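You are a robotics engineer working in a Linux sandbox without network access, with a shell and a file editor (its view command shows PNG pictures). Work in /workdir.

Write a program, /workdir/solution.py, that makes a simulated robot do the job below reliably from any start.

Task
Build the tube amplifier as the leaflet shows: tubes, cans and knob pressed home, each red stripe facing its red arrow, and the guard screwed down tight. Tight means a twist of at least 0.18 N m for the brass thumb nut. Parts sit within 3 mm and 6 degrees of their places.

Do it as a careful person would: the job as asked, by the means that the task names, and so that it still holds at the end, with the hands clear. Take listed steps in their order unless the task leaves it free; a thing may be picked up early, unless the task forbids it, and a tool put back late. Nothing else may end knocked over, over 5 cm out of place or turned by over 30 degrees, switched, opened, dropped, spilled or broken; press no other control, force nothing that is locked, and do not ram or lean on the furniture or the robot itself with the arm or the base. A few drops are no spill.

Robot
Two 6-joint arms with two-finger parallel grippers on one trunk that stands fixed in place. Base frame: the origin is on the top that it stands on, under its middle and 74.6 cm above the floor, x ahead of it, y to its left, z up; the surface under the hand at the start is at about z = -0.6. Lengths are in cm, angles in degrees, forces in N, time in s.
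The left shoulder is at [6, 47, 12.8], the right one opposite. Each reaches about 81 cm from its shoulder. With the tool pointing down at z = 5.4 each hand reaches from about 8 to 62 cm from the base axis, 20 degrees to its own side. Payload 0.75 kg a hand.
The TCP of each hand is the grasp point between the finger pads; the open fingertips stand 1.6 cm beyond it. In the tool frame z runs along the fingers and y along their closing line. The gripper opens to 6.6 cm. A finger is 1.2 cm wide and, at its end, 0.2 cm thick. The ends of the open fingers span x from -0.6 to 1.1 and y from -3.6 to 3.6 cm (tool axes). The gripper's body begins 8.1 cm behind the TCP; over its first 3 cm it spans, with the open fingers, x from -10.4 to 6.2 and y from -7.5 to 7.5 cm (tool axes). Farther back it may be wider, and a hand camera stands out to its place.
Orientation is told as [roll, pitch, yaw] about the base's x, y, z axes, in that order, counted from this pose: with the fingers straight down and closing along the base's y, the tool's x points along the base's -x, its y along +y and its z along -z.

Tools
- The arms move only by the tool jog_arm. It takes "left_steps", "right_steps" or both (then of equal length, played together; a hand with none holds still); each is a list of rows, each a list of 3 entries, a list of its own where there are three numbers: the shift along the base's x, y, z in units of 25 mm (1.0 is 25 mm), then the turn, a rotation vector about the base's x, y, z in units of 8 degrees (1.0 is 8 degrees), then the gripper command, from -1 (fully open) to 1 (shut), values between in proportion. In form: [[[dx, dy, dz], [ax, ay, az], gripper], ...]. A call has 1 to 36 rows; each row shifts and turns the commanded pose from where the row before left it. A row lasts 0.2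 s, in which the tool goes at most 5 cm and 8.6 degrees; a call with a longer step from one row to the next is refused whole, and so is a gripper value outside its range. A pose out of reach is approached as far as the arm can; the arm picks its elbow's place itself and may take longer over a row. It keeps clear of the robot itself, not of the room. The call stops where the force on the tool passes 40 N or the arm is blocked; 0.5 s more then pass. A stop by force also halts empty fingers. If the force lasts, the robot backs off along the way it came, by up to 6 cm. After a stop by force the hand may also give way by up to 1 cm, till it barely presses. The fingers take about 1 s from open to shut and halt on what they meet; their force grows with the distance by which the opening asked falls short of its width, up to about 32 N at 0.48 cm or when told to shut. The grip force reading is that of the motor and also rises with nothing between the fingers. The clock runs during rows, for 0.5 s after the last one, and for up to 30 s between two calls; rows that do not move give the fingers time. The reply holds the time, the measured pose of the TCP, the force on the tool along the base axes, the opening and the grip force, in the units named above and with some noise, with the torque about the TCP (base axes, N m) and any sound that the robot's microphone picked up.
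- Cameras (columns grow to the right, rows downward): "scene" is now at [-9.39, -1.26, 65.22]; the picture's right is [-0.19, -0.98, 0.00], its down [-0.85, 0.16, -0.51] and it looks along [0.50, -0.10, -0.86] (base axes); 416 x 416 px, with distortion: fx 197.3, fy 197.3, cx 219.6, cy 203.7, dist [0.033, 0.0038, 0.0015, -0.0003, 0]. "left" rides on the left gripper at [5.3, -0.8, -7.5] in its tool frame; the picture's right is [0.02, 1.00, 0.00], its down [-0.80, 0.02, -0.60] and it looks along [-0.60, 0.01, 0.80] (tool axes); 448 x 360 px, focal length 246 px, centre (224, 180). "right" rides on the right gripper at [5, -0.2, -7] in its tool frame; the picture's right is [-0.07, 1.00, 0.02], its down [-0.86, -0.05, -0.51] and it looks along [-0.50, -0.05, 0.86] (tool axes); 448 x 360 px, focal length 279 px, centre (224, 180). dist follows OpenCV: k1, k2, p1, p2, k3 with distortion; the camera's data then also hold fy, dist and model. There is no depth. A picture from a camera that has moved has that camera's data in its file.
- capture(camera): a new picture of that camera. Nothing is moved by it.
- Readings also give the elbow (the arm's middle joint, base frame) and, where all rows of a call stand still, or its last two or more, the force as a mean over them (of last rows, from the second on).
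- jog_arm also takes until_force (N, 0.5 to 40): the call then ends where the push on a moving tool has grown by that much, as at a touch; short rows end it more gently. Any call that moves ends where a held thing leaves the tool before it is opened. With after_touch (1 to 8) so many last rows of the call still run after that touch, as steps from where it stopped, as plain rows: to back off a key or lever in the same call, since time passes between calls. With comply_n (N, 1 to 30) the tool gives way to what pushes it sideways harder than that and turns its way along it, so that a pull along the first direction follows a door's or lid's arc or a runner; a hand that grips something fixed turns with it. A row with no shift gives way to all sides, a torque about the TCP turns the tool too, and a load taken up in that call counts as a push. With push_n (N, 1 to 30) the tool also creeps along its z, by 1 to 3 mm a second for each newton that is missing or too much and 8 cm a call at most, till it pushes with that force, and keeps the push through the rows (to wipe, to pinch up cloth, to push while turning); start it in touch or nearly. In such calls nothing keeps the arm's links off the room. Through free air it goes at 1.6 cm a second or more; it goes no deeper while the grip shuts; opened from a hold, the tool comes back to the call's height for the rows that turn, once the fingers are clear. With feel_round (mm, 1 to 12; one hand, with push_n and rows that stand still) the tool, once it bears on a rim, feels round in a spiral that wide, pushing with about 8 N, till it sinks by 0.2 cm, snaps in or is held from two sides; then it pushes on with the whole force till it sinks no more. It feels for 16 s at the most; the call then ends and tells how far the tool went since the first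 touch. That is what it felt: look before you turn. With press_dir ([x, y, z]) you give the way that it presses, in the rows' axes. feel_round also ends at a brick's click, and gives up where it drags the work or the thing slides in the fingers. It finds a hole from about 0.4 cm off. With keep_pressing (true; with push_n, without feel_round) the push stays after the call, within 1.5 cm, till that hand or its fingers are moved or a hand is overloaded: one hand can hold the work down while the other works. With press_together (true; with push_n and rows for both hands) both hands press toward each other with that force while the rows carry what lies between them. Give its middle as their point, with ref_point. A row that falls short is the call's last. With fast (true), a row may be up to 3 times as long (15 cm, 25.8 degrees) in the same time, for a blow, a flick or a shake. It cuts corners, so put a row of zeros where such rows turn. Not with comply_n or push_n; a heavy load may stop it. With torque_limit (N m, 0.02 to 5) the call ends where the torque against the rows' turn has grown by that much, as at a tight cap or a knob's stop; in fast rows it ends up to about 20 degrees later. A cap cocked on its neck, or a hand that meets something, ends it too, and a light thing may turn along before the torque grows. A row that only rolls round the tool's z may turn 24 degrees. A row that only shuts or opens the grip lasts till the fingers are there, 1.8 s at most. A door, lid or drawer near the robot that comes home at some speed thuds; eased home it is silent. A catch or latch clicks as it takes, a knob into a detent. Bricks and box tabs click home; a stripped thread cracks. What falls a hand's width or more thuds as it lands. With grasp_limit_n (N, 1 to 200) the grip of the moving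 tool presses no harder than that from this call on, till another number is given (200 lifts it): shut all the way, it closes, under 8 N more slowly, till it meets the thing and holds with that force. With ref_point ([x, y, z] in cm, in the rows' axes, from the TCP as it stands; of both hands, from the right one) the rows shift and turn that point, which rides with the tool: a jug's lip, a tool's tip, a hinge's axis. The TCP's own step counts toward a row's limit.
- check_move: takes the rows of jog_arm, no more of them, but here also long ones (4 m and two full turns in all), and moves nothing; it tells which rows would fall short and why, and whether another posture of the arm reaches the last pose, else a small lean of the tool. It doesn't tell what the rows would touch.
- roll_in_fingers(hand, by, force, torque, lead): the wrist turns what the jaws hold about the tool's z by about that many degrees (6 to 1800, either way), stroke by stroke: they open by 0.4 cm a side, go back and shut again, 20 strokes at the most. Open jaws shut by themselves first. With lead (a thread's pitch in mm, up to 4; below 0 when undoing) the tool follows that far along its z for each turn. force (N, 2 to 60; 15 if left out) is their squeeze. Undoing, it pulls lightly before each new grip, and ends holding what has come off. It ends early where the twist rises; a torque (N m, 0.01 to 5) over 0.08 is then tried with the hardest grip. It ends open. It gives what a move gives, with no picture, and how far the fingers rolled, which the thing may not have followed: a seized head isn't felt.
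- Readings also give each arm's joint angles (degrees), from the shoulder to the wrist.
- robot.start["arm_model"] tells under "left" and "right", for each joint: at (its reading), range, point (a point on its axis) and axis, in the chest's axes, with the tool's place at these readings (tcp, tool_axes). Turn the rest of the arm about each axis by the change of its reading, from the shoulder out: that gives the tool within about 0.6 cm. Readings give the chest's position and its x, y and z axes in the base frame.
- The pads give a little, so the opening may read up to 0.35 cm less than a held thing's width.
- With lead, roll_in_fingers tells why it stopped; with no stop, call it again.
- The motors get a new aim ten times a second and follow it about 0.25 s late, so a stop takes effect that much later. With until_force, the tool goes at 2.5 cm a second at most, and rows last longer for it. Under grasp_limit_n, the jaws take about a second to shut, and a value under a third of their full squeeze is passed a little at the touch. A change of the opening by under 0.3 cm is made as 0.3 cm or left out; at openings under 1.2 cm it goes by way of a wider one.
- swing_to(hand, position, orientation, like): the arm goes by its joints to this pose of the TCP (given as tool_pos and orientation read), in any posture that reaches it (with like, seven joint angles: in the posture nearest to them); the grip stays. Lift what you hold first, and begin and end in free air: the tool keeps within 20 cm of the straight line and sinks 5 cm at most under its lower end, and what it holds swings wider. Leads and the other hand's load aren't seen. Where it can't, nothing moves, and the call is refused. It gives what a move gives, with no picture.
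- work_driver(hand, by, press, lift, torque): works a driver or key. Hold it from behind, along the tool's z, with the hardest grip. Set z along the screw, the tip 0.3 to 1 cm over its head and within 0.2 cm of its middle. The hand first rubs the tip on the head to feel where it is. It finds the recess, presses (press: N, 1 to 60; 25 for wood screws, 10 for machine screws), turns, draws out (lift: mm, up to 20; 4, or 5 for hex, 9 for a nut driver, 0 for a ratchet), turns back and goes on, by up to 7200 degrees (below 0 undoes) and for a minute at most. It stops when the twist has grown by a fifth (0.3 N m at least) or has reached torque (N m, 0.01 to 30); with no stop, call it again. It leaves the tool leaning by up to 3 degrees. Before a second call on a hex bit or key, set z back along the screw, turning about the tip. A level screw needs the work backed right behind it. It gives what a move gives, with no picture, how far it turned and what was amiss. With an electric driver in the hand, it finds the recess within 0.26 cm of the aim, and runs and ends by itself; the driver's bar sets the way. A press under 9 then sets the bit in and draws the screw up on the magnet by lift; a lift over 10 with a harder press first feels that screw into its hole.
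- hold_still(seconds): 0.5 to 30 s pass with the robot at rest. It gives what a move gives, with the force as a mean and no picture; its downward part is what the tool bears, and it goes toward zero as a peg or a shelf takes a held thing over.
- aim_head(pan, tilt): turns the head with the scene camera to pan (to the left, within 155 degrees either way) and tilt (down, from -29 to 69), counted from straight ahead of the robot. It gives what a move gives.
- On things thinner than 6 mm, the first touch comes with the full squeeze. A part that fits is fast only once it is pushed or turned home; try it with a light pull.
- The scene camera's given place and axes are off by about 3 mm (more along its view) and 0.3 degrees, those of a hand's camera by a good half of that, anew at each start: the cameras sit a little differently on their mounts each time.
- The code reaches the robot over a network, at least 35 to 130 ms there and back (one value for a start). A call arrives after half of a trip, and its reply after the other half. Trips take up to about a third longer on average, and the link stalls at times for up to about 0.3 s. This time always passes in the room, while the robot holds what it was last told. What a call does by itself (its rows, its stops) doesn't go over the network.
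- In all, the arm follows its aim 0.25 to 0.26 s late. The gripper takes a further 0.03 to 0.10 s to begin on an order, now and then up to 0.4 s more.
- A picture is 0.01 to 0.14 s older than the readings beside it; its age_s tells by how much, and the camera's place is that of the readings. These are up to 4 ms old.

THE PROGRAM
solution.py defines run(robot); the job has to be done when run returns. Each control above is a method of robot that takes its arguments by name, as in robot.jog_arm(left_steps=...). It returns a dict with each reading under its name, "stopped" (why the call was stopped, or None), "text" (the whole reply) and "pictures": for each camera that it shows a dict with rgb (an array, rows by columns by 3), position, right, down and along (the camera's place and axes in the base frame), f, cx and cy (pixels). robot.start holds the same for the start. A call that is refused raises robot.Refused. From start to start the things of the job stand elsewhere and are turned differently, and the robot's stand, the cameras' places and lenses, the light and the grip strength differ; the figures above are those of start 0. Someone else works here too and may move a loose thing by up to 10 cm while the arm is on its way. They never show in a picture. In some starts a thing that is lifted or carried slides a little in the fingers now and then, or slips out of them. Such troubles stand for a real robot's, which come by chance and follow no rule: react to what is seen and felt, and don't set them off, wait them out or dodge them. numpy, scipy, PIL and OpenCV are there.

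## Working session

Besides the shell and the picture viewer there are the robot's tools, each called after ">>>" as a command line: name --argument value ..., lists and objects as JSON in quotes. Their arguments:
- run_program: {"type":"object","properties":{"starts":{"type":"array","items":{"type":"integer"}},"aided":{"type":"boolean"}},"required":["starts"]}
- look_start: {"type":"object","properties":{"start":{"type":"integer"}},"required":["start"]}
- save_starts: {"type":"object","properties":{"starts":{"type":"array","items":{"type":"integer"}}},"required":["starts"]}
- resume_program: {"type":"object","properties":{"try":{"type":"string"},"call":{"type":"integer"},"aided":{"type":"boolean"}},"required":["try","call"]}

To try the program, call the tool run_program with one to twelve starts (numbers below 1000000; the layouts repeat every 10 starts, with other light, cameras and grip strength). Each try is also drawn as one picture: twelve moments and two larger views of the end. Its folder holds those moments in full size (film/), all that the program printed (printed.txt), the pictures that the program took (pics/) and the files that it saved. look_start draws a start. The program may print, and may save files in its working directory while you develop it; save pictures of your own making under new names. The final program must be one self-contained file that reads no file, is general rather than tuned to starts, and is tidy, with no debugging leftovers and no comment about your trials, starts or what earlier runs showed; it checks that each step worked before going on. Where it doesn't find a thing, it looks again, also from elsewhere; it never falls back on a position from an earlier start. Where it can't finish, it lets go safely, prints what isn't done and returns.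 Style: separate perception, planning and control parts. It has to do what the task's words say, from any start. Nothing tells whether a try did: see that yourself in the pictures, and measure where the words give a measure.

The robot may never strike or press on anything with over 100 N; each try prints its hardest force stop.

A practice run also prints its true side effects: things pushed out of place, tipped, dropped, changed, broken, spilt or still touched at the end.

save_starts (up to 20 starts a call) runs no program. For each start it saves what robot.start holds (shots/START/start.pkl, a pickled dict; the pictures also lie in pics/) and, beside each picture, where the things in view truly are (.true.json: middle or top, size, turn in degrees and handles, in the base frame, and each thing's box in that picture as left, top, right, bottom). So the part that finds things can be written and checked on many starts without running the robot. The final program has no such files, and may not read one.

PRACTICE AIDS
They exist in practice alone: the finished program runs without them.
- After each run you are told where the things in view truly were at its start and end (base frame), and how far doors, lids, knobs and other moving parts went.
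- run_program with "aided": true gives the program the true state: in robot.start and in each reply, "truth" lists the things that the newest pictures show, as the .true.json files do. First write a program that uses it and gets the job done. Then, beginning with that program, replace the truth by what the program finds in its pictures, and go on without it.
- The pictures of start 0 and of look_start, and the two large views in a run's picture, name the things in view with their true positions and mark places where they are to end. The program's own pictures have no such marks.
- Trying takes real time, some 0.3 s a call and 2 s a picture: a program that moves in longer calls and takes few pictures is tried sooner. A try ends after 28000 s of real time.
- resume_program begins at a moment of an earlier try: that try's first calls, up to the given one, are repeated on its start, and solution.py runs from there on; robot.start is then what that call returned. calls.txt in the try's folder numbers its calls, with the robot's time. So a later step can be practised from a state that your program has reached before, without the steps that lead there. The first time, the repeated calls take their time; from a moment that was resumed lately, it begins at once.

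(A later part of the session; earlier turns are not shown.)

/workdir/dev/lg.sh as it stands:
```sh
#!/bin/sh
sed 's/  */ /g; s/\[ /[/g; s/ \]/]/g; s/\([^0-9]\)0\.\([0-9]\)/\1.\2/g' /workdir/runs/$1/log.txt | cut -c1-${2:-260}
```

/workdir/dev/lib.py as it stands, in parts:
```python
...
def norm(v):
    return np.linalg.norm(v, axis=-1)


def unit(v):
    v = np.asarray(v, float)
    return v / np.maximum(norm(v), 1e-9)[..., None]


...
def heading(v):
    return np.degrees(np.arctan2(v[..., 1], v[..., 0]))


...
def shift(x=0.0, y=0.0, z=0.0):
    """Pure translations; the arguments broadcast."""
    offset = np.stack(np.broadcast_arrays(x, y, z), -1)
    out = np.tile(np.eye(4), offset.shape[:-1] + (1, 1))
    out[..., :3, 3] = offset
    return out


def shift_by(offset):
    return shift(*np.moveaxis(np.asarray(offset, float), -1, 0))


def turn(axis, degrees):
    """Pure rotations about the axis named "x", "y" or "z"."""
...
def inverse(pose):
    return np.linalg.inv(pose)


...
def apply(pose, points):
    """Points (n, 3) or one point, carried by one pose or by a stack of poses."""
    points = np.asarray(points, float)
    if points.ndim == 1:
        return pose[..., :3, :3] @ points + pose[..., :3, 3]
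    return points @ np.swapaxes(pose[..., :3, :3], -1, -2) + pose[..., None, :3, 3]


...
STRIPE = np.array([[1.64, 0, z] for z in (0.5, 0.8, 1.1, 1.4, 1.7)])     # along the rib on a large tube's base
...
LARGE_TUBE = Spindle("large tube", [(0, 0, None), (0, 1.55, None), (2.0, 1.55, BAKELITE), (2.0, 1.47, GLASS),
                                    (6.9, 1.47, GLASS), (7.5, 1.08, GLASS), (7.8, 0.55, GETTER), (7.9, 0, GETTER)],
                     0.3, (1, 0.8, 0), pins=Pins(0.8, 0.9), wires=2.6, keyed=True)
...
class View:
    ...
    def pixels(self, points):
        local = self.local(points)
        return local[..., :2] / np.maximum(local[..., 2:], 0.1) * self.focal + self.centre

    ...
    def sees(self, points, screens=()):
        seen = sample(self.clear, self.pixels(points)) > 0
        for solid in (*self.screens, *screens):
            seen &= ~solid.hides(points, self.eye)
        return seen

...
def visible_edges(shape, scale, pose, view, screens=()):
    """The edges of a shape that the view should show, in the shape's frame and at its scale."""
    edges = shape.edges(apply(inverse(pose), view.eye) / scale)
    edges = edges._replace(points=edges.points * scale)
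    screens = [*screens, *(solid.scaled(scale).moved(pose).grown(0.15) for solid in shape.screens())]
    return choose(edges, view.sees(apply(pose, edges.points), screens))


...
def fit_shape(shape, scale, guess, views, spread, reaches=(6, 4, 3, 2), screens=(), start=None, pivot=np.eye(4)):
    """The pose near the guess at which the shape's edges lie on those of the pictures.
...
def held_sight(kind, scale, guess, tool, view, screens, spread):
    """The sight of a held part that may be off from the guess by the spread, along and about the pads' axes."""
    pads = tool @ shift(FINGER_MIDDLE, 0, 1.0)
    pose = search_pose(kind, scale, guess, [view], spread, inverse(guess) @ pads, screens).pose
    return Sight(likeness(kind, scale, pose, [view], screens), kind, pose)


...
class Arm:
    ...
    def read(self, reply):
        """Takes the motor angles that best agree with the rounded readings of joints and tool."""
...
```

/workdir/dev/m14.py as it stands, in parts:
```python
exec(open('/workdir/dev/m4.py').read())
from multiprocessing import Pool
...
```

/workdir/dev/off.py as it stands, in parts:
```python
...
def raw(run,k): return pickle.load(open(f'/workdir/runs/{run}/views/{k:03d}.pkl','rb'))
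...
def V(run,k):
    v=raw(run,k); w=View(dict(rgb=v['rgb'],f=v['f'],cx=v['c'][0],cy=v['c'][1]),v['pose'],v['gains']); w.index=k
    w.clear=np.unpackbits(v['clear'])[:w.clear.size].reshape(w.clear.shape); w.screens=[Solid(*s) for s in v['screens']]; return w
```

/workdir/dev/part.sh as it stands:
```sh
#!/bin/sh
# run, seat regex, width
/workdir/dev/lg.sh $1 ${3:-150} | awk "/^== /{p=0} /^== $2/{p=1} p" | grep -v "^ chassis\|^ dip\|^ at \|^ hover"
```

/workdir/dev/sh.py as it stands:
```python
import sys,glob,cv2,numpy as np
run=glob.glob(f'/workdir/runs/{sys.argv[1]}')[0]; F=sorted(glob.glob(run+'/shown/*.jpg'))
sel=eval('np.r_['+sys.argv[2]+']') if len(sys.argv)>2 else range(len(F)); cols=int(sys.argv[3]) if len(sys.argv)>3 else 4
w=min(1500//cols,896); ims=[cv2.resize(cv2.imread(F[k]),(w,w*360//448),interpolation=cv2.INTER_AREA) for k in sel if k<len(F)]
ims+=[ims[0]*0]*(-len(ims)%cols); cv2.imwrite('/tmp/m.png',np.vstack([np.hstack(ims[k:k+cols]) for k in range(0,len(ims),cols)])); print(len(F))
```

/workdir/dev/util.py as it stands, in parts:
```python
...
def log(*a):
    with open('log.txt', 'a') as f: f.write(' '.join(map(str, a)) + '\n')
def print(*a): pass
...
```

```bash
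cd /workdir; for r in 50 52 68; do sh dev/lg.sh 029_start$r 200 | grep "^==\|chassis\|screwed" | sed 's/ chassis \[[^]]*\]//; s/ W\[.*//' | awk -F'C\\[' '/^==/{s=$0} {if ($2!="" && $2!=last) {printf "%s:%s | ", substr(s,4,15), $2; last=$2}}'; echo; done;  sh dev/lg.sh 029_start50 200 | awk '/^== thumb nut by V4/{p=1} p' | grep "^ turn\|skipped\|screw" | cut -c1-120 | head -30
```

```text
can C1 102 165.:41.1, -12.3] 102.0 | thumb nut by V1:41.0, -12.4] 101.0 | thumb nut by V4:39.4, -11.5] 108.0 | 
can C1 94 163.4:40.1, 6.2] -95.0 | can C2 203 375.:40.1, 6.3] -95.0 | small tube V1 7:40.1, 6.2] -95.0 | small tube V4 7:40.1, 6.3] -95.0 | knob 872 1602.7:40.1, 6.2] -95.0 | guard 1085 1962:40.1, 6.3] -95.0 | thumb nut by V1:39.9, 6.4] -94.0 | thumb nut by V1:39.8, 6.5] -93.0 | thumb nut by V4:39.0, 5.8] -98.0 | 
can C1 103 153.:42.5, 6.3] 104.0 | thumb nut by V1:41.7, 5.5] 98.0 | 
 screw right 110.0 6 [54. 44. 31. -0. 99. -56.]
 skipped [.19 .17 .41]
 turn .09 [-0. .01 -.1] [-.23 .2 -.1] [.18 .05 -.17] [-.2 -.7 1.1 -.5 -.5] T[-.1 0. .6] t0 y-176
 skipped [-.01 -.02 -.47]
 turn .05 [.03 .06 .09] [.05 .13 -.18] [.21 .01 -.1] [0. -.1 .4 -.6 -.3] T[-.1 0. .5] t0 y94
 skipped [-.11 -.03 .54]
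 turn .11 [-.02 .01 .14] [-.12 .16 .17] [.25 -.1 .19] [-.3 .6 -1.2 -.6 .8] T[-.1 0. .5] t0 y-25
 turn .03 [.02 .03 -.14] [-.06 .17 -.12] [.19 .22 -.29] [-.2 .5 -1.4 -.1 1.5] T[-.2 -.1 .6] t0 y-140
 turn .08 [-.06 .02 -.06] [-.11 .18 -.02] [.1 .18 -.16] [-.1 .8 -1.8 -.4 1.7] T[-.4 -.1 .5] t0 y102
 turn .03 [-.02 -.01 -.11] [-.14 .18 -.08] [.14 .17 -.24] [0. .7 -1.7 -.7 1.7] T[-.6 -.1 .4] t0 y-13
 turn .07 [-.02 -.02 -.18] [-.17 .18 -.19] [.23 -.02 -.28] [-.2 .3 -.8 -.7 .8] T[-.6 -.1 .4] t0 y-119
 turn .04 [.02 -.01 .1] [.08 .21 .01] [.22 .09 .08] [0. 1.4 -2.5 -.6 1.9] T[-.6 -.2 .4] t0 y135
 skipped [-.04 .03 1.08]
 turn .07 [-.01 .01 .14] [-.12 .19 .13] [.16 .17 -.05] [-0. .5 -1.2 -.6 1.4] T[-.8 -.2 .4] t0 y24
 skipped [.16 -.09 -.43]
 turn .07 [-.16 .09 -.04] [-.21 .19 -.06] [.34 -.23 -.04] [-.4 2. -3.7 -1. 2.8] T[-.8 -.2 .3] t0 y-89
 turn .06 [.01 .01 .03] [-.1 .17 .02] [.15 .22 -.13] [-.1 1.6 -3.3 -.1 3.1] T[-.9 -.2 .3] t0 y157
 turn .09 [-.06 .07 .21] [-.16 .38 .21] [.3 .09 -.14] [-.4 1. -2.5 -.5 2.1] T[-.8 -.3 .5] t1 y43
 turn .14 [.04 -.04 .02] [-.09 .14 .04] [.23 -.08 .16] [-.2 1.8 -3.2 -.5 2.5] T[-.8 -.2 .2] t0 y-30
 turn .11 [.02 -.01 .14] [-.08 .18 .14] [.18 .09 -.03] [-.1 1.3 -2.8 -.4 2.4] T[-.9 -.2 .2] t0 y-147
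 turn .06 [.01 0. .04] [-.12 .2 .04] [.14 .21 -.08] [-.1 .3 -.8 -.3 1.1] T[-.9 -.2 .2] t0 y91
 turn .09 [-.02 .02 .06] [-.13 .22 -0.] [.14 .27 -.13] [-.2 .1 -.4 -.1 .9] T[-1.1 -.3 .1] t0 y-30
 turn .14 [-.01 .09 .12] [-.02 .22 -.03] [.05 .11 -.06] [-.1 .6 -1.1 -.1 .8] T[-.9 -.2 .1] t0 y-147
 turn .09 [-.04 -.02 -.31] [-.09 .14 -.3] [.25 -.14 -.3] [-.3 .9 -1.8 -.4 1.3] T[-.9 -.2 .1] t0 y-150
 turn .09 [-.03 .05 .09] [-.13 .16 .04] [.15 .11 -.12] [-.2 .2 -.6 -.1 .8] T[-1.1 -.3 .1] t0 y97
 turn .07 [-.05 .02 -.16] [-.17 .18 -.17] [.16 .17 -.4] [-.2 -.1 -.3 -.2 .8] T[-1.1 -.3 .1] t0 y-22
 turn .14 [.04 .05 .01] [-.04 .16 .01] [.15 .1 -.14] [-.1 .1 -.5 -.2 .6] T[-1.2 -.3 -0.] t0 y-127
 turn .0 [-.03 -.01 -.05] [-.11 .19 -.05] [-.11 .19 -.07] [.1 -.3 .5 -.2 -.4] T[-1.3 -.3 -0.] t0 y-166
 turn .3 [-.03 -.01 -.11] [-.09 .17 -.12] [-.11 .13 -.14] [-0. -0. -0. -0. -.1] T[-1.2 -.3 -0.] t0 y-170
 turn .11 [.06 -.03 -0.] [-.05 .17 -.02] [-.03 .14 -.03] [0. 0. -.1 -.1 0.] T[-1.3 -.3 -0.] t0 y-170
```

```bash
cd /workdir; sh dev/part.sh 029_start61 "large" 130 | grep -v "snap\|take\|shut\|seating"; sh dev/part.sh 029_start67 "small tube V1" 130 | grep -v "snap\|shut\|seating" | head -24; python3 dev/sh.py 029_start67 63:69 3
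```

```text
== large tube V2 349 622.0 32
 confirm .51 [-.07 -.27 .05] 1
 stripe .42 [[111.5 .3]]
 stripe .53 [[116.2 .9]]
 pick 4.5 left 90@[-.1,-.1,6.0] 5.1 [38.38 40.26 2.05]
 pass 5.0 90@[-.1,.1,1.0] [34.64 -13.57 12.63]
 hold 69 [-.04 .01 .1 0. 1.34 .32] .34 .31 .37 .31 2 err [0. -.1 0. -1.] [-0. -.1 .1 .2]
 pass 3.0 0@[.0,.0,6.0] [34.05 -18.11 7.86]
 hold 72 [-.13 0. .06 -0. 1.16 -.21] .07 .39 .05 .57 2 err [.1 .1 -0. -.2] [-0. 0. -0. -1.3]
 hold 75 [-.03 -0. -.09 0. -.01 0.] .54 .04 .51 .23 2 err [0. .1 -0. .3] [-0. .1 -.1 .3]
 stripe .04 []
 stripe .02 []
 hold 77 [.09 .01 .09 -.5 -.78 -0.] .7 .13 .7 .29 2 err [0. 0. -.1 -.8] [.1 .1 0. -.4]
 stripe .55 [[2.4 1.]]
 stripe .0 [[2.4 1.]]
 rim [.22 .71 .97] T[.2 .7 .9] t0 y5
 felt True [-.06 .04 .24] T[-0. 0. .2] t1 y4
 pushed [-.08 .08 .09] T[-0. 0. 0.] t0 y5
 released T[-0. 0. 0.] t0 y4
== large tube V3 450 797.7 46
 confirm .84 [-.02 -0. .01] 2
 stripe .0 []
 stripe .23 [[82.6 .3]]
 pick 5.2 left 90@[-.0,-.1,1.0] 5.1 [38.8 25.1 2.18]
 pass 5.7 106@[-.0,.0,6.0] [30.46 3.13 21.]
 hold 84 [-.06 -.01 .08 -.01 -1.69 .01] .26 .3 .27 .3 2 err [-0. .1 .1 1.2] [-.1 0. .1 .2]
 pass 3.3 0@[.0,.0,6.0] [33.62 -18.33 8.05]
 hold 87 [.79 .01 .04 .04 -1.32 -.08] .25 .36 .49 .42 2 err [-0. -0. -.2 -1.1] [.8 -0. -.2 .3]
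 hold 90 [-.17 0. .84 -0. -10.18 -0.] .0 .14 .28 .11 2 err [.6 0. -1. 3.6] [.1 0. -.1 -.9]
 stripe .53 [[-8.7 .7]]
 stripe .03 [[-8.7 .7]]
 hold 92 [-.04 -0. .11 -0. 1.21 .01] .37 .02 .49 .02 2 err [.1 0. -.2 1.8] [.1 0. -0. .7]
 stripe .05 []
 stripe .59 [[5.3 1.]]
 rim [-.64 -.18 1.02] T[-.8 -.1 1.] t2 y-1
 felt True [.03 .05 .29] T[0. .1 .3] t1 y-1
 pushed [.04 .01 .15] T[0. .1 .1] t0 y-1
 released T[-.1 -0. 0.] t0 y-1
== small tube V1 561 1096.8 60
 confirm .59 [-.08 .06 .03] 1
 pick 2.9 right 90@[-.3,.0,.9] 4.0 [18.83 5.75 .27]
 take: off [-.06 .05 -0. .04 .03 -.14] .9
 pass 3.1 0@[.0,.0,3.3] [35.55 -15.98 10.05]
 hold 103 [0. -0. 0. 0. -0. 0.] .04 .01 .11 .07 2 err [.1 .2 -0. -.4] [.1 .2 -0. -.4]
 take: off [-.22 -.2 -.09 .11 -0. -.21] .0
SETBACK 596 66 the small tube was not seen in the right hand ['bring', 'pass_on']
 pass 3.1 0@[.0,.0,3.3] [35.55 -15.98 10.05]
 hold 107 [-0. -0. 0. -0. 0. 0.] .1 .02 .12 .09 2 err [.1 .2 -0. -.2] [.1 .2 -0. -.2]
 take: off [-.13 -.02 -.05 -.16 .04 .27] .0
SETBACK 613 69 the small tube was not seen in the right hand ['bring', 'pass_on']
 set down [14.78 .72 .35]
 confirm .96 [.02 .03 -.01] 0
 pick 2.9 right 90@[-.3,.0,.9] 4.0 [14.75 .54 .34]
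 take: off [-.01 -0. -0. -.01 .05 .02] 1.0
 pass 3.2 0@[.0,.0,3.3] [34.98 -16.13 9.92]
 hold 114 [-0. 0. 0. -0. -0. -0.] .04 .09 .14 .13 2 err [.2 .1 0. .6] [.2 .1 0. .6]
 take: off [-.01 .26 -.01 -.2 .01 .38] .0
SETBACK 662 75 the small tube was not seen in the right hand ['bring', 'pass_on']
 pass 3.2 0@[.0,.0,3.3] [34.98 -16.13 9.92]
 hold 118 [.04 .03 .07 .01 .4 .03] .02 .18 .05 .18 2 err [.2 .1 -0. .8] [.2 .1 0. .5]
 take: off [.02 .2 -0. -.2 .02 .36] .0
 hold 121 [.09 -0. .13 -0. .18 -0.] 1.12 .02 1.16 .01 2 err [-.1 -.1 -.3 .7] [-0. -.1 -.2 .7]
191
```

View /tmp/m.png

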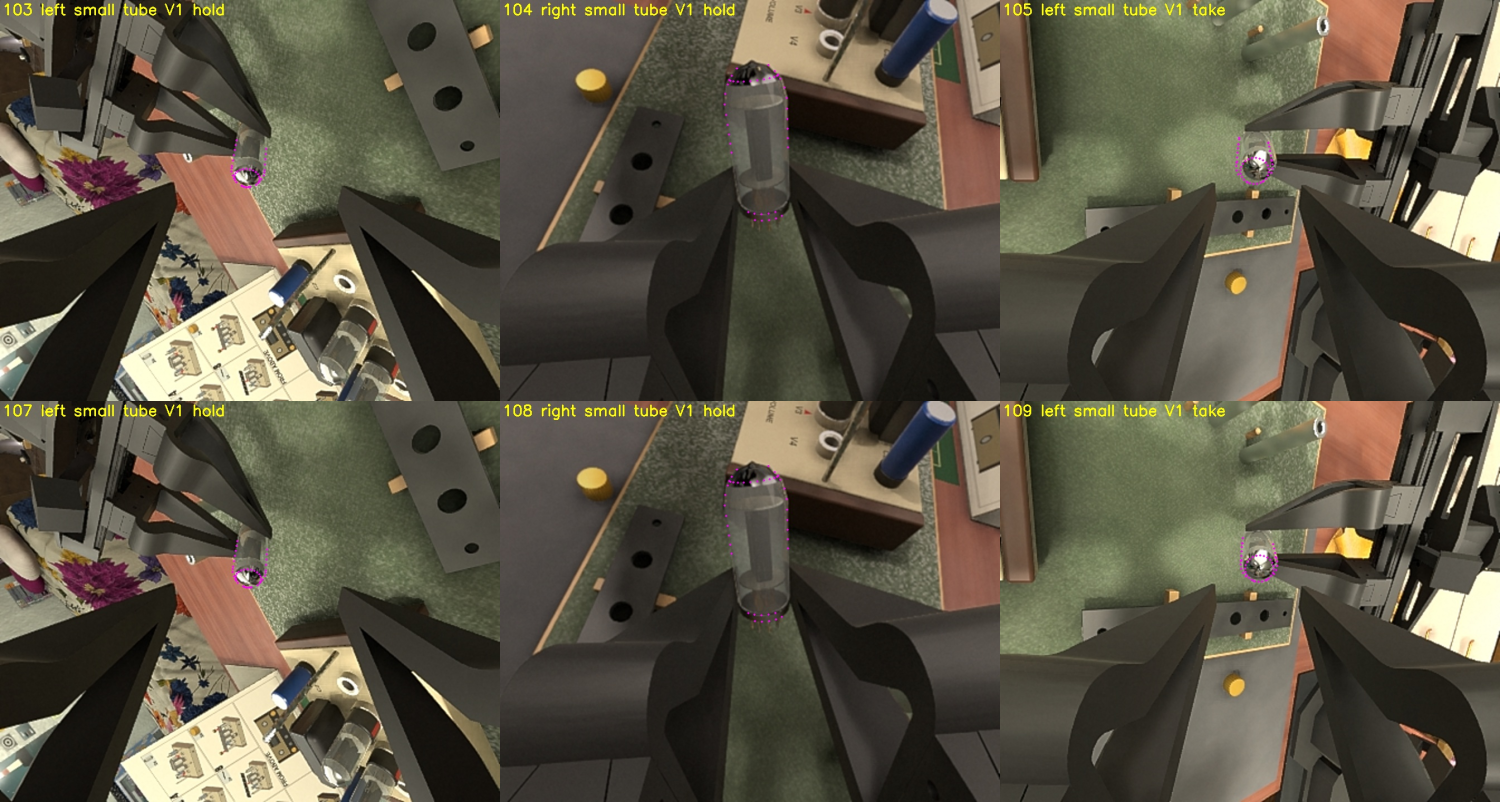

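```bash
cd /workdir; cat > dev/m18.py <<'E'
exec(open('/workdir/dev/m4.py').read())
def cases(runs):
    for f in sorted(sum((glob.glob(f'/workdir/runs/{r}_*/log.txt') for r in runs),[])):
        seat=''; k=None
        for l in open(f):
            if l.startswith('=='): seat=l
            if 'large' not in seat: continue
            m=re.match(r'\s+hold (\d+) .* (\d) err',l)
            if m: h=(int(m[1]),int(m[2])); st=[]
            if l.startswith('    stripe'): k=h if 'h' in dir() else None; st=(st if 'st' in dir() else [])+[l.split()[1]]
            m=re.match(r'\s+rim .* y(-?\d+)',l)
            if m and k: yield f.split('/')[3],k[0],k[1],int(m[1]),st; k=None
if sys.argv[0].endswith('m18.py'):
    C=list(cases(sys.argv[1:])); print(sorted(c[3] for c in C))
    tiles=[]
    for r,k,n,y,st in sorted(C,key=lambda c:-abs(c[3]))[:12]:
        v=raw(r,k+n-1); w=V(r,k); pose=[p[1] for p in raw(r,k+n)['parts'] if p[3]][0]; nxt=raw(r,k+n)
        pose=v['tool']@inverse(nxt['tool'])@pose; sc=v['scale']
        pose=fit_shape(LARGE_TUBE,sc,held_sight(LARGE_TUBE,sc,pose,v['tool'],w,[],[.3,.3,.3,1,2,1]).pose,[w],[.1,.1,.03,.3,.3,.01],(3,2)).pose
        c=w.pixels(apply(pose,sc*2.5*Z)); x0,y0=(c-45).astype(int); im=cv2.copyMakeBorder(w.rgb,99,99,99,99,0)[y0+99:y0+189,x0+99:x0+189]
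        im=cv2.resize(im,None,fx=4,fy=4,interpolation=cv2.INTER_CUBIC)
        for P,col in ((visible_edges(LARGE_TUBE,sc,pose,w).points,(255,0,255)),(sc*STRIPE,(0,255,0))):
            for q in w.pixels(apply(pose,P)): cv2.circle(im,tuple((((q-[x0,y0])+.5)*64-8).astype(int).tolist()),16,col,-1,cv2.LINE_AA,4)
        cv2.putText(im,f'{r[-2:]}:{k} y{y} {st} h{heading(apply(inverse(pose),w.eye)):.0f}',(3,16),0,.5,(255,255,0),1); tiles.append(im)
    cv2.imwrite('/tmp/m.png',np.vstack([np.hstack(tiles[i:i+4]) for i in (0,4,8)])[...,::-1])
E
python3 dev/m18.py 028 029
```

```text
[-2, -2, -1, -1, -1, -1, -1, -1, -1, -1, -1, -1, -1, -1, -1, -1, 0, 0, 0, 0, 0, 0, 0, 0, 0, 0, 0, 0, 0, 0, 0, 0, 0, 0, 1, 1, 1, 1, 1, 1, 1, 1, 1, 2, 2, 3, 5]
```

View /tmp/m.png

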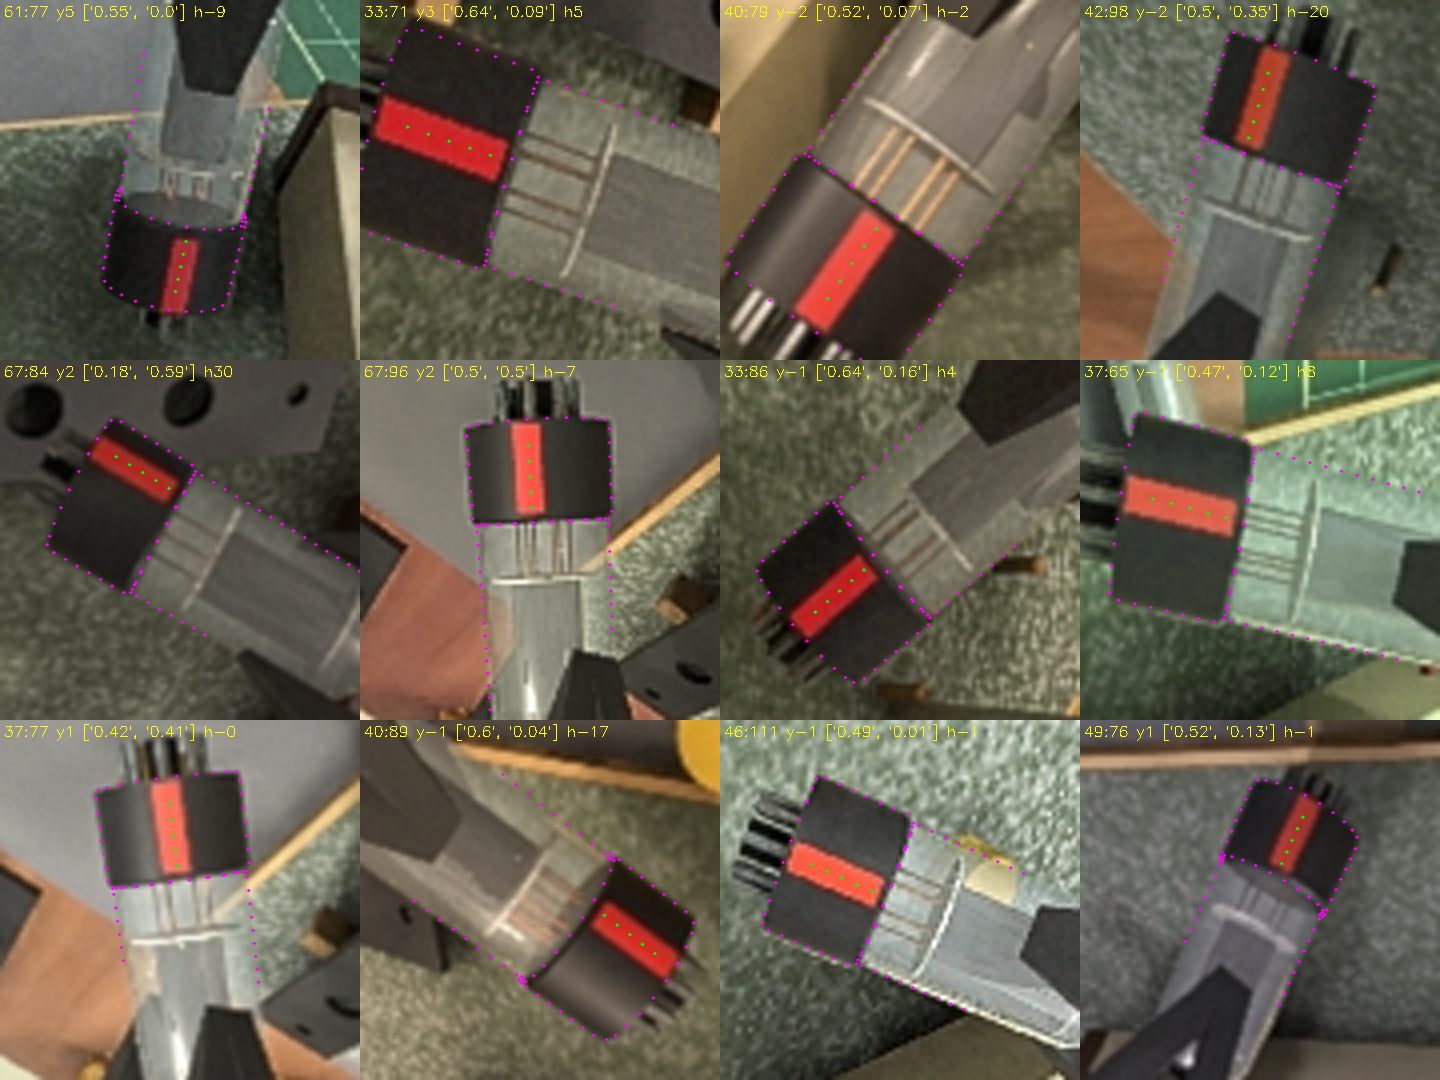

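```bash
cd /workdir; cat > dev/m19.py <<'E'
exec(open('/workdir/dev/m4.py').read())
tiles=[]
for r in ['029_start50','029_start51','029_start52','029_start64','029_start65','029_start67','029_start68','029_start59','029_start61']:
    n=len(glob.glob(f'/workdir/runs/{r}/views/*.pkl')); R=[raw(r,k) for k in range(n)]
    L=next((t for v in R for t in v['truth'] if 'leaflet' in t['name']),None)
    if not L: continue
    F=shift_by(L['centre'])@turn('z',L['yaw'])@shift(y=-1.5)@turn('x',-20)
    u,w=np.meshgrid(np.linspace(-21,21,640),np.linspace(16,-15,470)); P=apply(F,np.stack([u,0*u,w],-1).reshape(-1,3))
    def merit(k):
        v=V(r,k); p=P[::997]; return (v.sees(p)*np.maximum(unit(v.eye-p)@-F[:3,1],0)/norm(v.eye-p)**1.3).sum()
    k=max(range(0,n),key=merit); v=V(r,k); px=v.pixels(P).reshape(470,640,2).astype(np.float32)
    im=cv2.remap(v.rgb,px[...,0],px[...,1],cv2.INTER_CUBIC); cv2.putText(im,r[-2:]+f':{k}',(3,20),0,.7,(255,0,0),2); tiles.append(im)
tiles+=[0*tiles[0]]*9
cv2.imwrite('/tmp/m.png',np.vstack([np.hstack(tiles[i:i+3]) for i in (0,3,6)])[...,::-1])
E
python3 dev/m19.py; ls /workdir/*.png /workdir/dev/*.png /tmp/*leaf* 2>/dev/null
```

```text
(no output)
```

View /tmp/m.png

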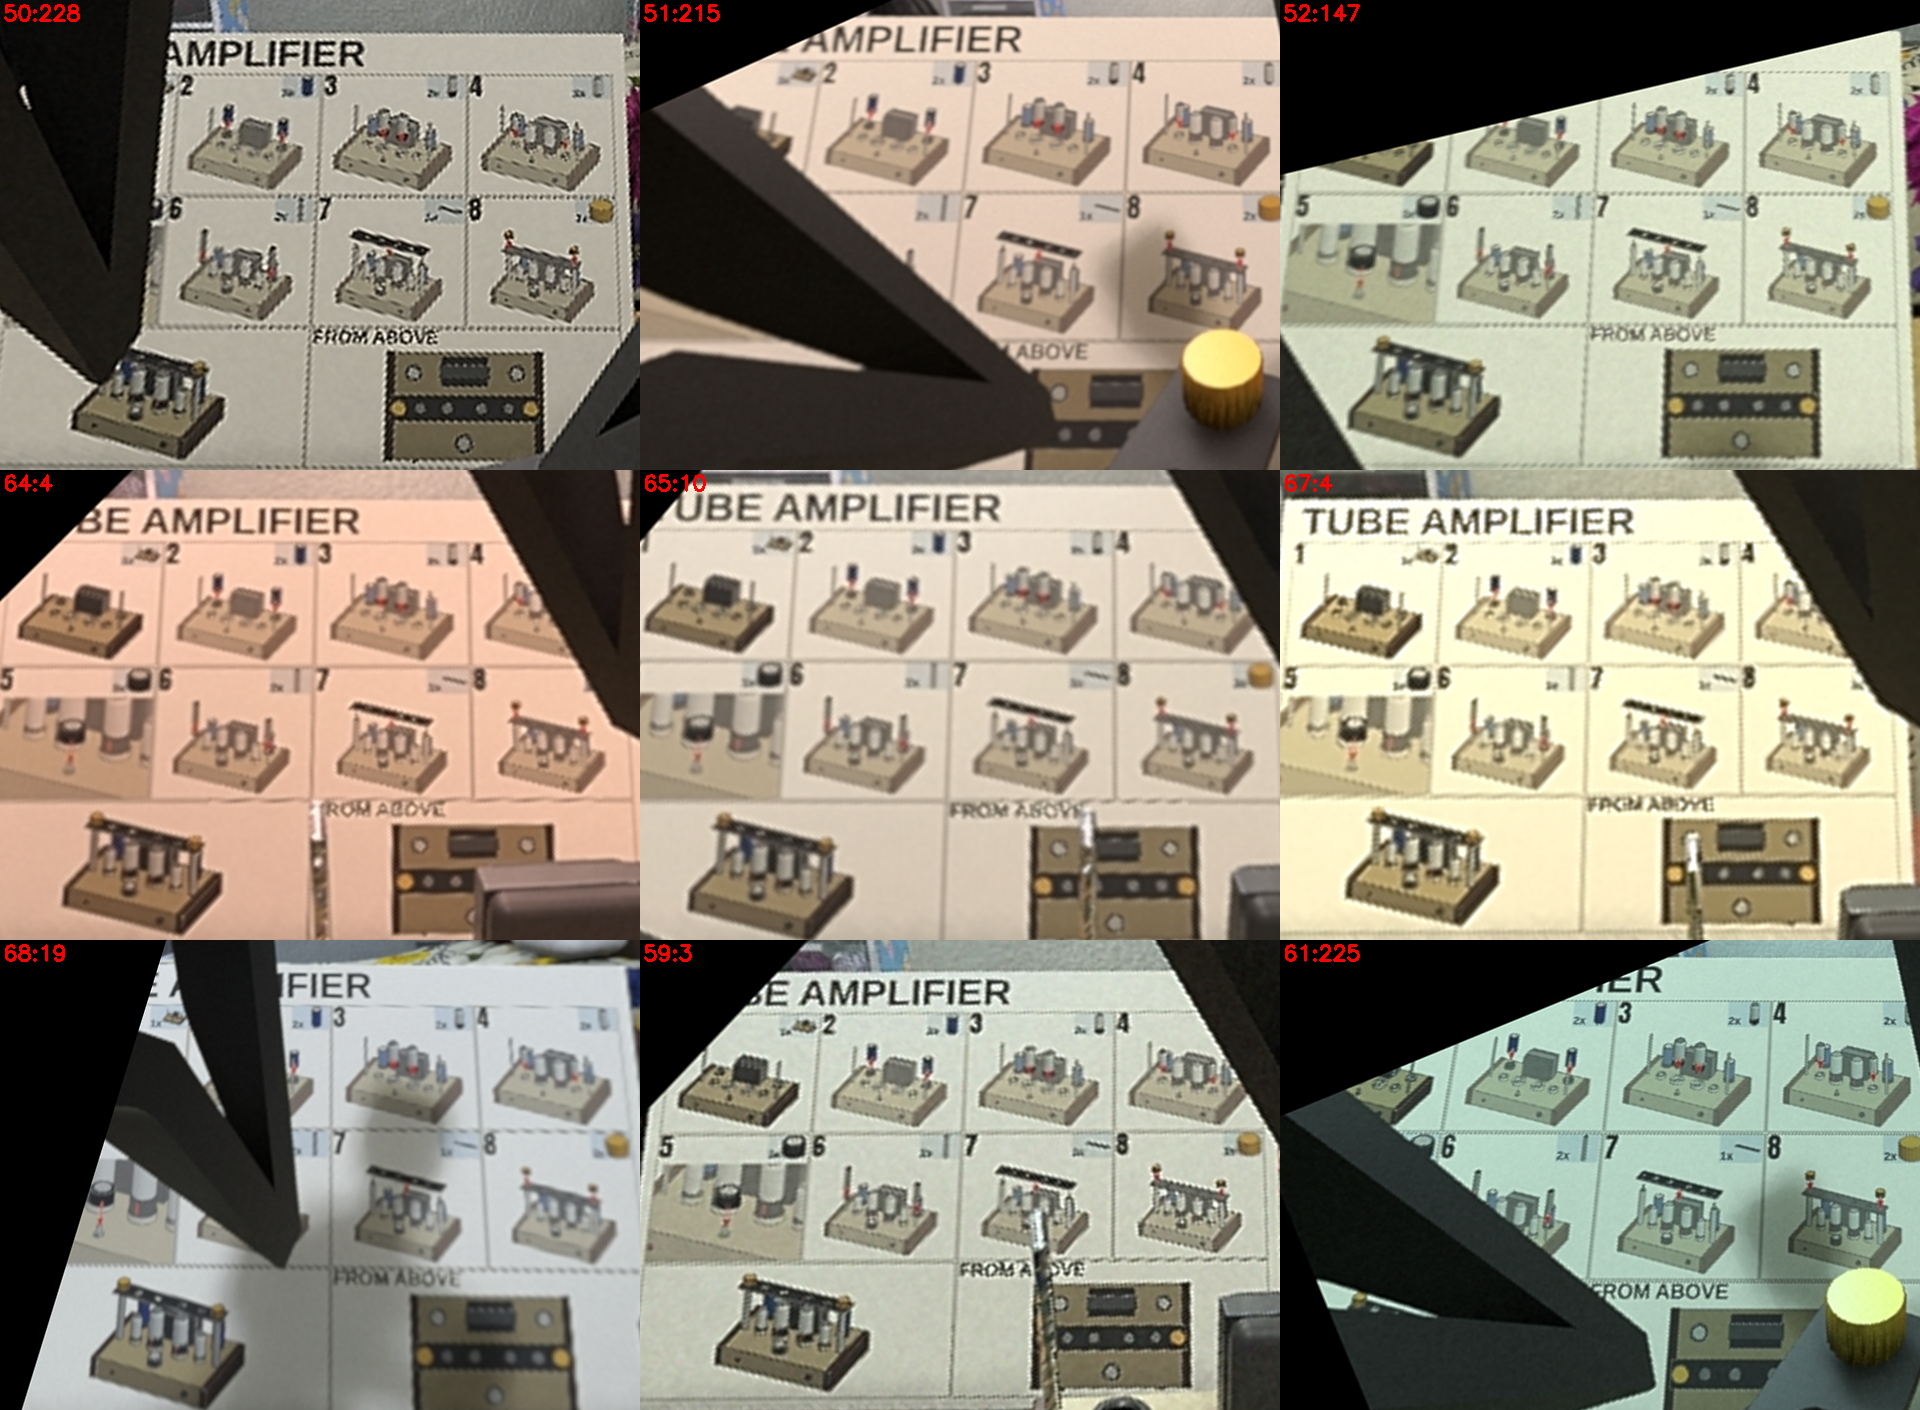

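```bash
cd /workdir && wc -l src/*.py && cat src/80_handling.py
```

```text
    23 src/00_head.py
   185 src/10_geometry.py
   140 src/20_shapes.py
    48 src/22_robot.py
   270 src/24_kit.py
    40 src/25_seats.py
   103 src/26_world.py
   186 src/30_vision.py
   317 src/32_finding.py
    74 src/35_calibration.py
    78 src/50_routes.py
   334 src/52_grasps.py
   282 src/60_control.py
    57 src/62_rig.py
   281 src/70_lookout.py
   187 src/80_handling.py
   291 src/85_fitting.py
    85 src/90_assembly.py
  2981 total
# ======================================================================================
# Control: picking up, passing on and setting down
# ======================================================================================

class Handler:
    """Gets a part into a hand that holds it fit for its seat."""

    def __init__(self, rig, lookout, planner):
        self.rig, self.lookout, self.planner, self.world = rig, lookout, planner, rig.world
        self.misses = []     # tool poses at which the fingers did not get hold of a part

    def approach(self, pick):
        """Takes the open hand in front of a part and looks whether it is still there."""
        _, part, arm, grip, opening = pick
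        arm.asked_opening = min(opening, FULL_OPENING)
        self.rig.reach(arm, part.pose @ grip @ Planner.BACK_OFF)
        view, screens, point = self.lookout.look(arm), self.world.screens(part), origin(part.pose @ grip)
        pivot = inverse(part.pose) @ frame(point, point - view.eye, view.pose[:3, 0])
        pose = search_pose(part.kind, self.world.scale, part.pose, [view], [0.2, 0.2, 0.05, 0.5, 0.5, 2], pivot,
                           screens).pose
        seen = likeness(part.kind, self.world.scale, pose, [view], screens) > part.kind.doubt * 0.6
        log("  take: off", untwist(inverse(part.pose @ grip) @ pose @ grip), round(likeness(part.kind, self.world.scale, pose, [view], screens), 2))  #dev
        show(view, part.kind, pose, "take")  #dev
        if seen:
            part.pose = pose
        return seen

    def grasp(self, pick):
        _, part, arm, grip, _ = pick
        tool = part.pose @ grip
        self.misses.append(tool)
        arm.glide(tool @ shift(z=-2.6), speed=1.5, rest=2)
        arm.settle(tool @ shift(z=-2.6), tolerance=0.12, tries=2)
        arm.glide(tool, speed=0.6, rest=2)
        arm.settle(tool, tolerance=0.2, tries=1 if norm(origin(arm.pose - tool)) > 0.5 else 0)
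        log("  at", untwist(inverse(tool) @ arm.pose))  #dev
        if norm(origin(arm.pose - tool)) > 0.7:
            arm.back_off()
            raise Setback(f"the fingers did not get round the {part.kind.name}")
        arm.set_opening(0.0)
        log("  shut", arm.opening, arm.reply[arm.hand + "_grip_force"])  #dev
        if abs(arm.opening + 0.2 - self.planner.grips(part.kind).widths.mean()) > 0.5:
            self.let_go(arm, pick.opening)
            raise Setback(f"the fingers did not shut on the {part.kind.name}")
        self.misses.pop()
        part.pose = squared_up(part.kind, part.pose, arm.pose)
        arm.hold(part)

    def let_go(self, arm, opening=None):
        arm.relax()
        arm.load = None
        arm.set_opening(opening or arm.opening + 1.1, grasp_limit_n=200)
        arm.back_off()

    def choose(self, seat):
        """The loose part that is easiest to bring to the seat, confirmed by a close look. One that is in
        the way on the chassis comes first."""
        def rank(part):
            return not self.world.is_on_chassis(part), cheapest(self.picks(part, seat)).cost

        for _ in range(4):
            if self.lookout.outdated or not self.world.loose(seat.kind):
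                self.lookout.find_parts()
            part = min(self.world.loose(seat.kind), key=rank, default=None)
            if part and self.lookout.confirm(part):
                return part
            if part:
                self.lookout.search_near(part)
        raise Setback(f"no {seat.kind.name} was found")

    def picks(self, part, seat):
        """Ways to pick a part up, the best one first; those like an earlier miss come later."""
        def cost(pick):
            unlike = [norm(untwist(inverse(miss) @ part.pose @ pick.grip) / [2, 2, 2, 20, 20, 20]) for miss in self.misses]
            return pick.cost + 2 * np.exp(-np.square(unlike)).sum()

        picks = self.planner.picks(part, self.planner.prospects(part, seat))
        return sorted((pick._replace(cost=cost(pick)) for pick in picks), key=lambda pick: pick.cost)

    def pick_up(self, seat):
        """Lifts a part for the seat; returns the arm that holds it."""
        for last_try in (False, True):
            part = self.choose(seat)
            for pick in self.picks(part, seat)[:150]:
                self.rig.park(self.rig.other(pick.arm))
                if pick.arm.admits(pick.arm.kinematics.joints(part.pose @ pick.grip @ [Planner.BACK_OFF, np.eye(4)])):
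                    break
            else:
                raise Setback(f"no hand can get at the {part.kind.name}")
            log("  pick", round(pick.cost, 1), pick.arm.hand, desc(pick.grip), round(pick.opening, 1), origin(part.pose))  #dev
            if self.approach(pick) or last_try:
                break
        self.grasp(pick)
        pick.arm.glide(shift(z=3) @ pick.arm.pose)
        return pick.arm

    def pass_on(self, giver, handover):
        """Hands the part to the other arm, which is returned."""
        part, taker = giver.load, self.rig.other(giver)
        log("  pass", round(handover.cost, 1), desc(handover.grip), origin(handover.meeting))  #dev
        self.rig.park(taker)
        self.rig.reach(giver, handover.meeting @ giver.grip)
        measured = self.lookout.measure_hold(giver, self.lookout.watch(giver))
        pick = Pick(0, part, taker, handover.grip, giver.opening + 1.6)
        if not self.approach(pick) and not measured:
            raise Setback(f"the {part.kind.name} was not seen in the {giver.hand} hand")
        self.grasp(pick)
        self.let_go(giver)
        self.rig.park(giver)
        return taker

    def examine(self, arm):
        """Measures how the part sits in the fingers. A keyed one is turned till its stripe faces a camera."""
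        part = arm.load
        if not part.kind.slender:
            self.lookout.measure_hold(arm, self.lookout.watch(arm))
            return
        sides, shunned = [Y, -Y], []
        for _ in range(7 if part.kind.keyed else 3):
            showing = self.planner.showing(arm, sides, shunned)
            if showing.pose is None:
                break
            self.rig.park(self.rig.other(arm))
            self.rig.reach(arm, showing.pose @ arm.grip)
            side = max(sides, key=lambda side: arm.pose[2, :3] @ side)
            views = self.lookout.watch(arm, [side])
            measured = self.lookout.measure_hold(arm, views)
            if measured and not part.kind.keyed:
                return
            if not measured or part.oriented and side @ arm.grip[0, :3] > 0.9:
                shunned.append(origin(arm.pose))
            if measured:
                squareness = self.lookout.read_stripe(part, {*measured, views[-1]})
                arm.hold(part)
                if squareness > 0.75:
                    return
                sides = [arm.grip[0, :3] if part.oriented else (inverse(arm.grip) @ turn("z", 135) @ arm.grip)[:3, :3] @ side]
        raise Setback(f"it was not seen how the {part.kind.name} sits in the {arm.hand} hand")

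    def set_down(self, arm, pose):
        log("  set down", origin(pose))  #dev
        self.rig.park(self.rig.other(arm))
        self.rig.reach(arm, shift(z=2.5) @ pose @ arm.grip)
        arm.glide(shift(z=0.8) @ pose @ arm.grip, rest=2)
        arm.dip(origin(arm.load.pose - pose)[2] + 0.4, 3)
        self.let_go(arm)

    def empty_hands(self):
        """Sets down what is held. A part that can only lie on its side may have to change hands for it."""
        arm = self.rig.holder()
        for _ in range(3 if arm else 0):
            place = cheapest(self.planner.resting_places(arm))
            if place.pose is not None:
                return self.set_down(arm, place.pose)
            lengthwise = np.abs(axis_of(self.planner.grips(arm.load.kind).poses)[..., 2])
            handover = self.planner.handover(arm, self.rig.other(arm), 10 * lengthwise)
            if np.isinf(handover.cost):
                break
            arm = self.pass_on(arm, handover)
        if arm:
            raise Setback(f"there is no room to set the {arm.load.kind.name} down")

    def bring(self, seat):
        """Returns an arm that holds a part so that it can put it into the seat."""
        for regrips in range(6):
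            arm = self.rig.holder() or self.pick_up(seat)
            if np.isfinite(self.planner.seating(arm, seat).cost):
                self.examine(arm)
            seating = self.planner.seating(arm, seat)
            log("  seating cost", round(seating.cost, 1))  #dev
            if seating.cost < 2.5 + regrips ** 2:
                return arm
            prospects = self.planner.prospects(arm.load, seat)
            handover = self.planner.handover(arm, self.rig.other(arm), prospects[self.rig.other(arm)])
            options = [seating, handover]
            if arm.load.kind.squat or np.isinf(cheapest(options).cost):
                options.append(self.planner.setting_down(arm, prospects))
            best = cheapest(options)
            if np.isinf(best.cost):
                break
            if best is seating:
                return arm
            if best is handover:
                self.pass_on(arm, handover)
            else:
                self.set_down(arm, best.pose)
        raise Setback(f"no hold was found for the {seat.name}")
```

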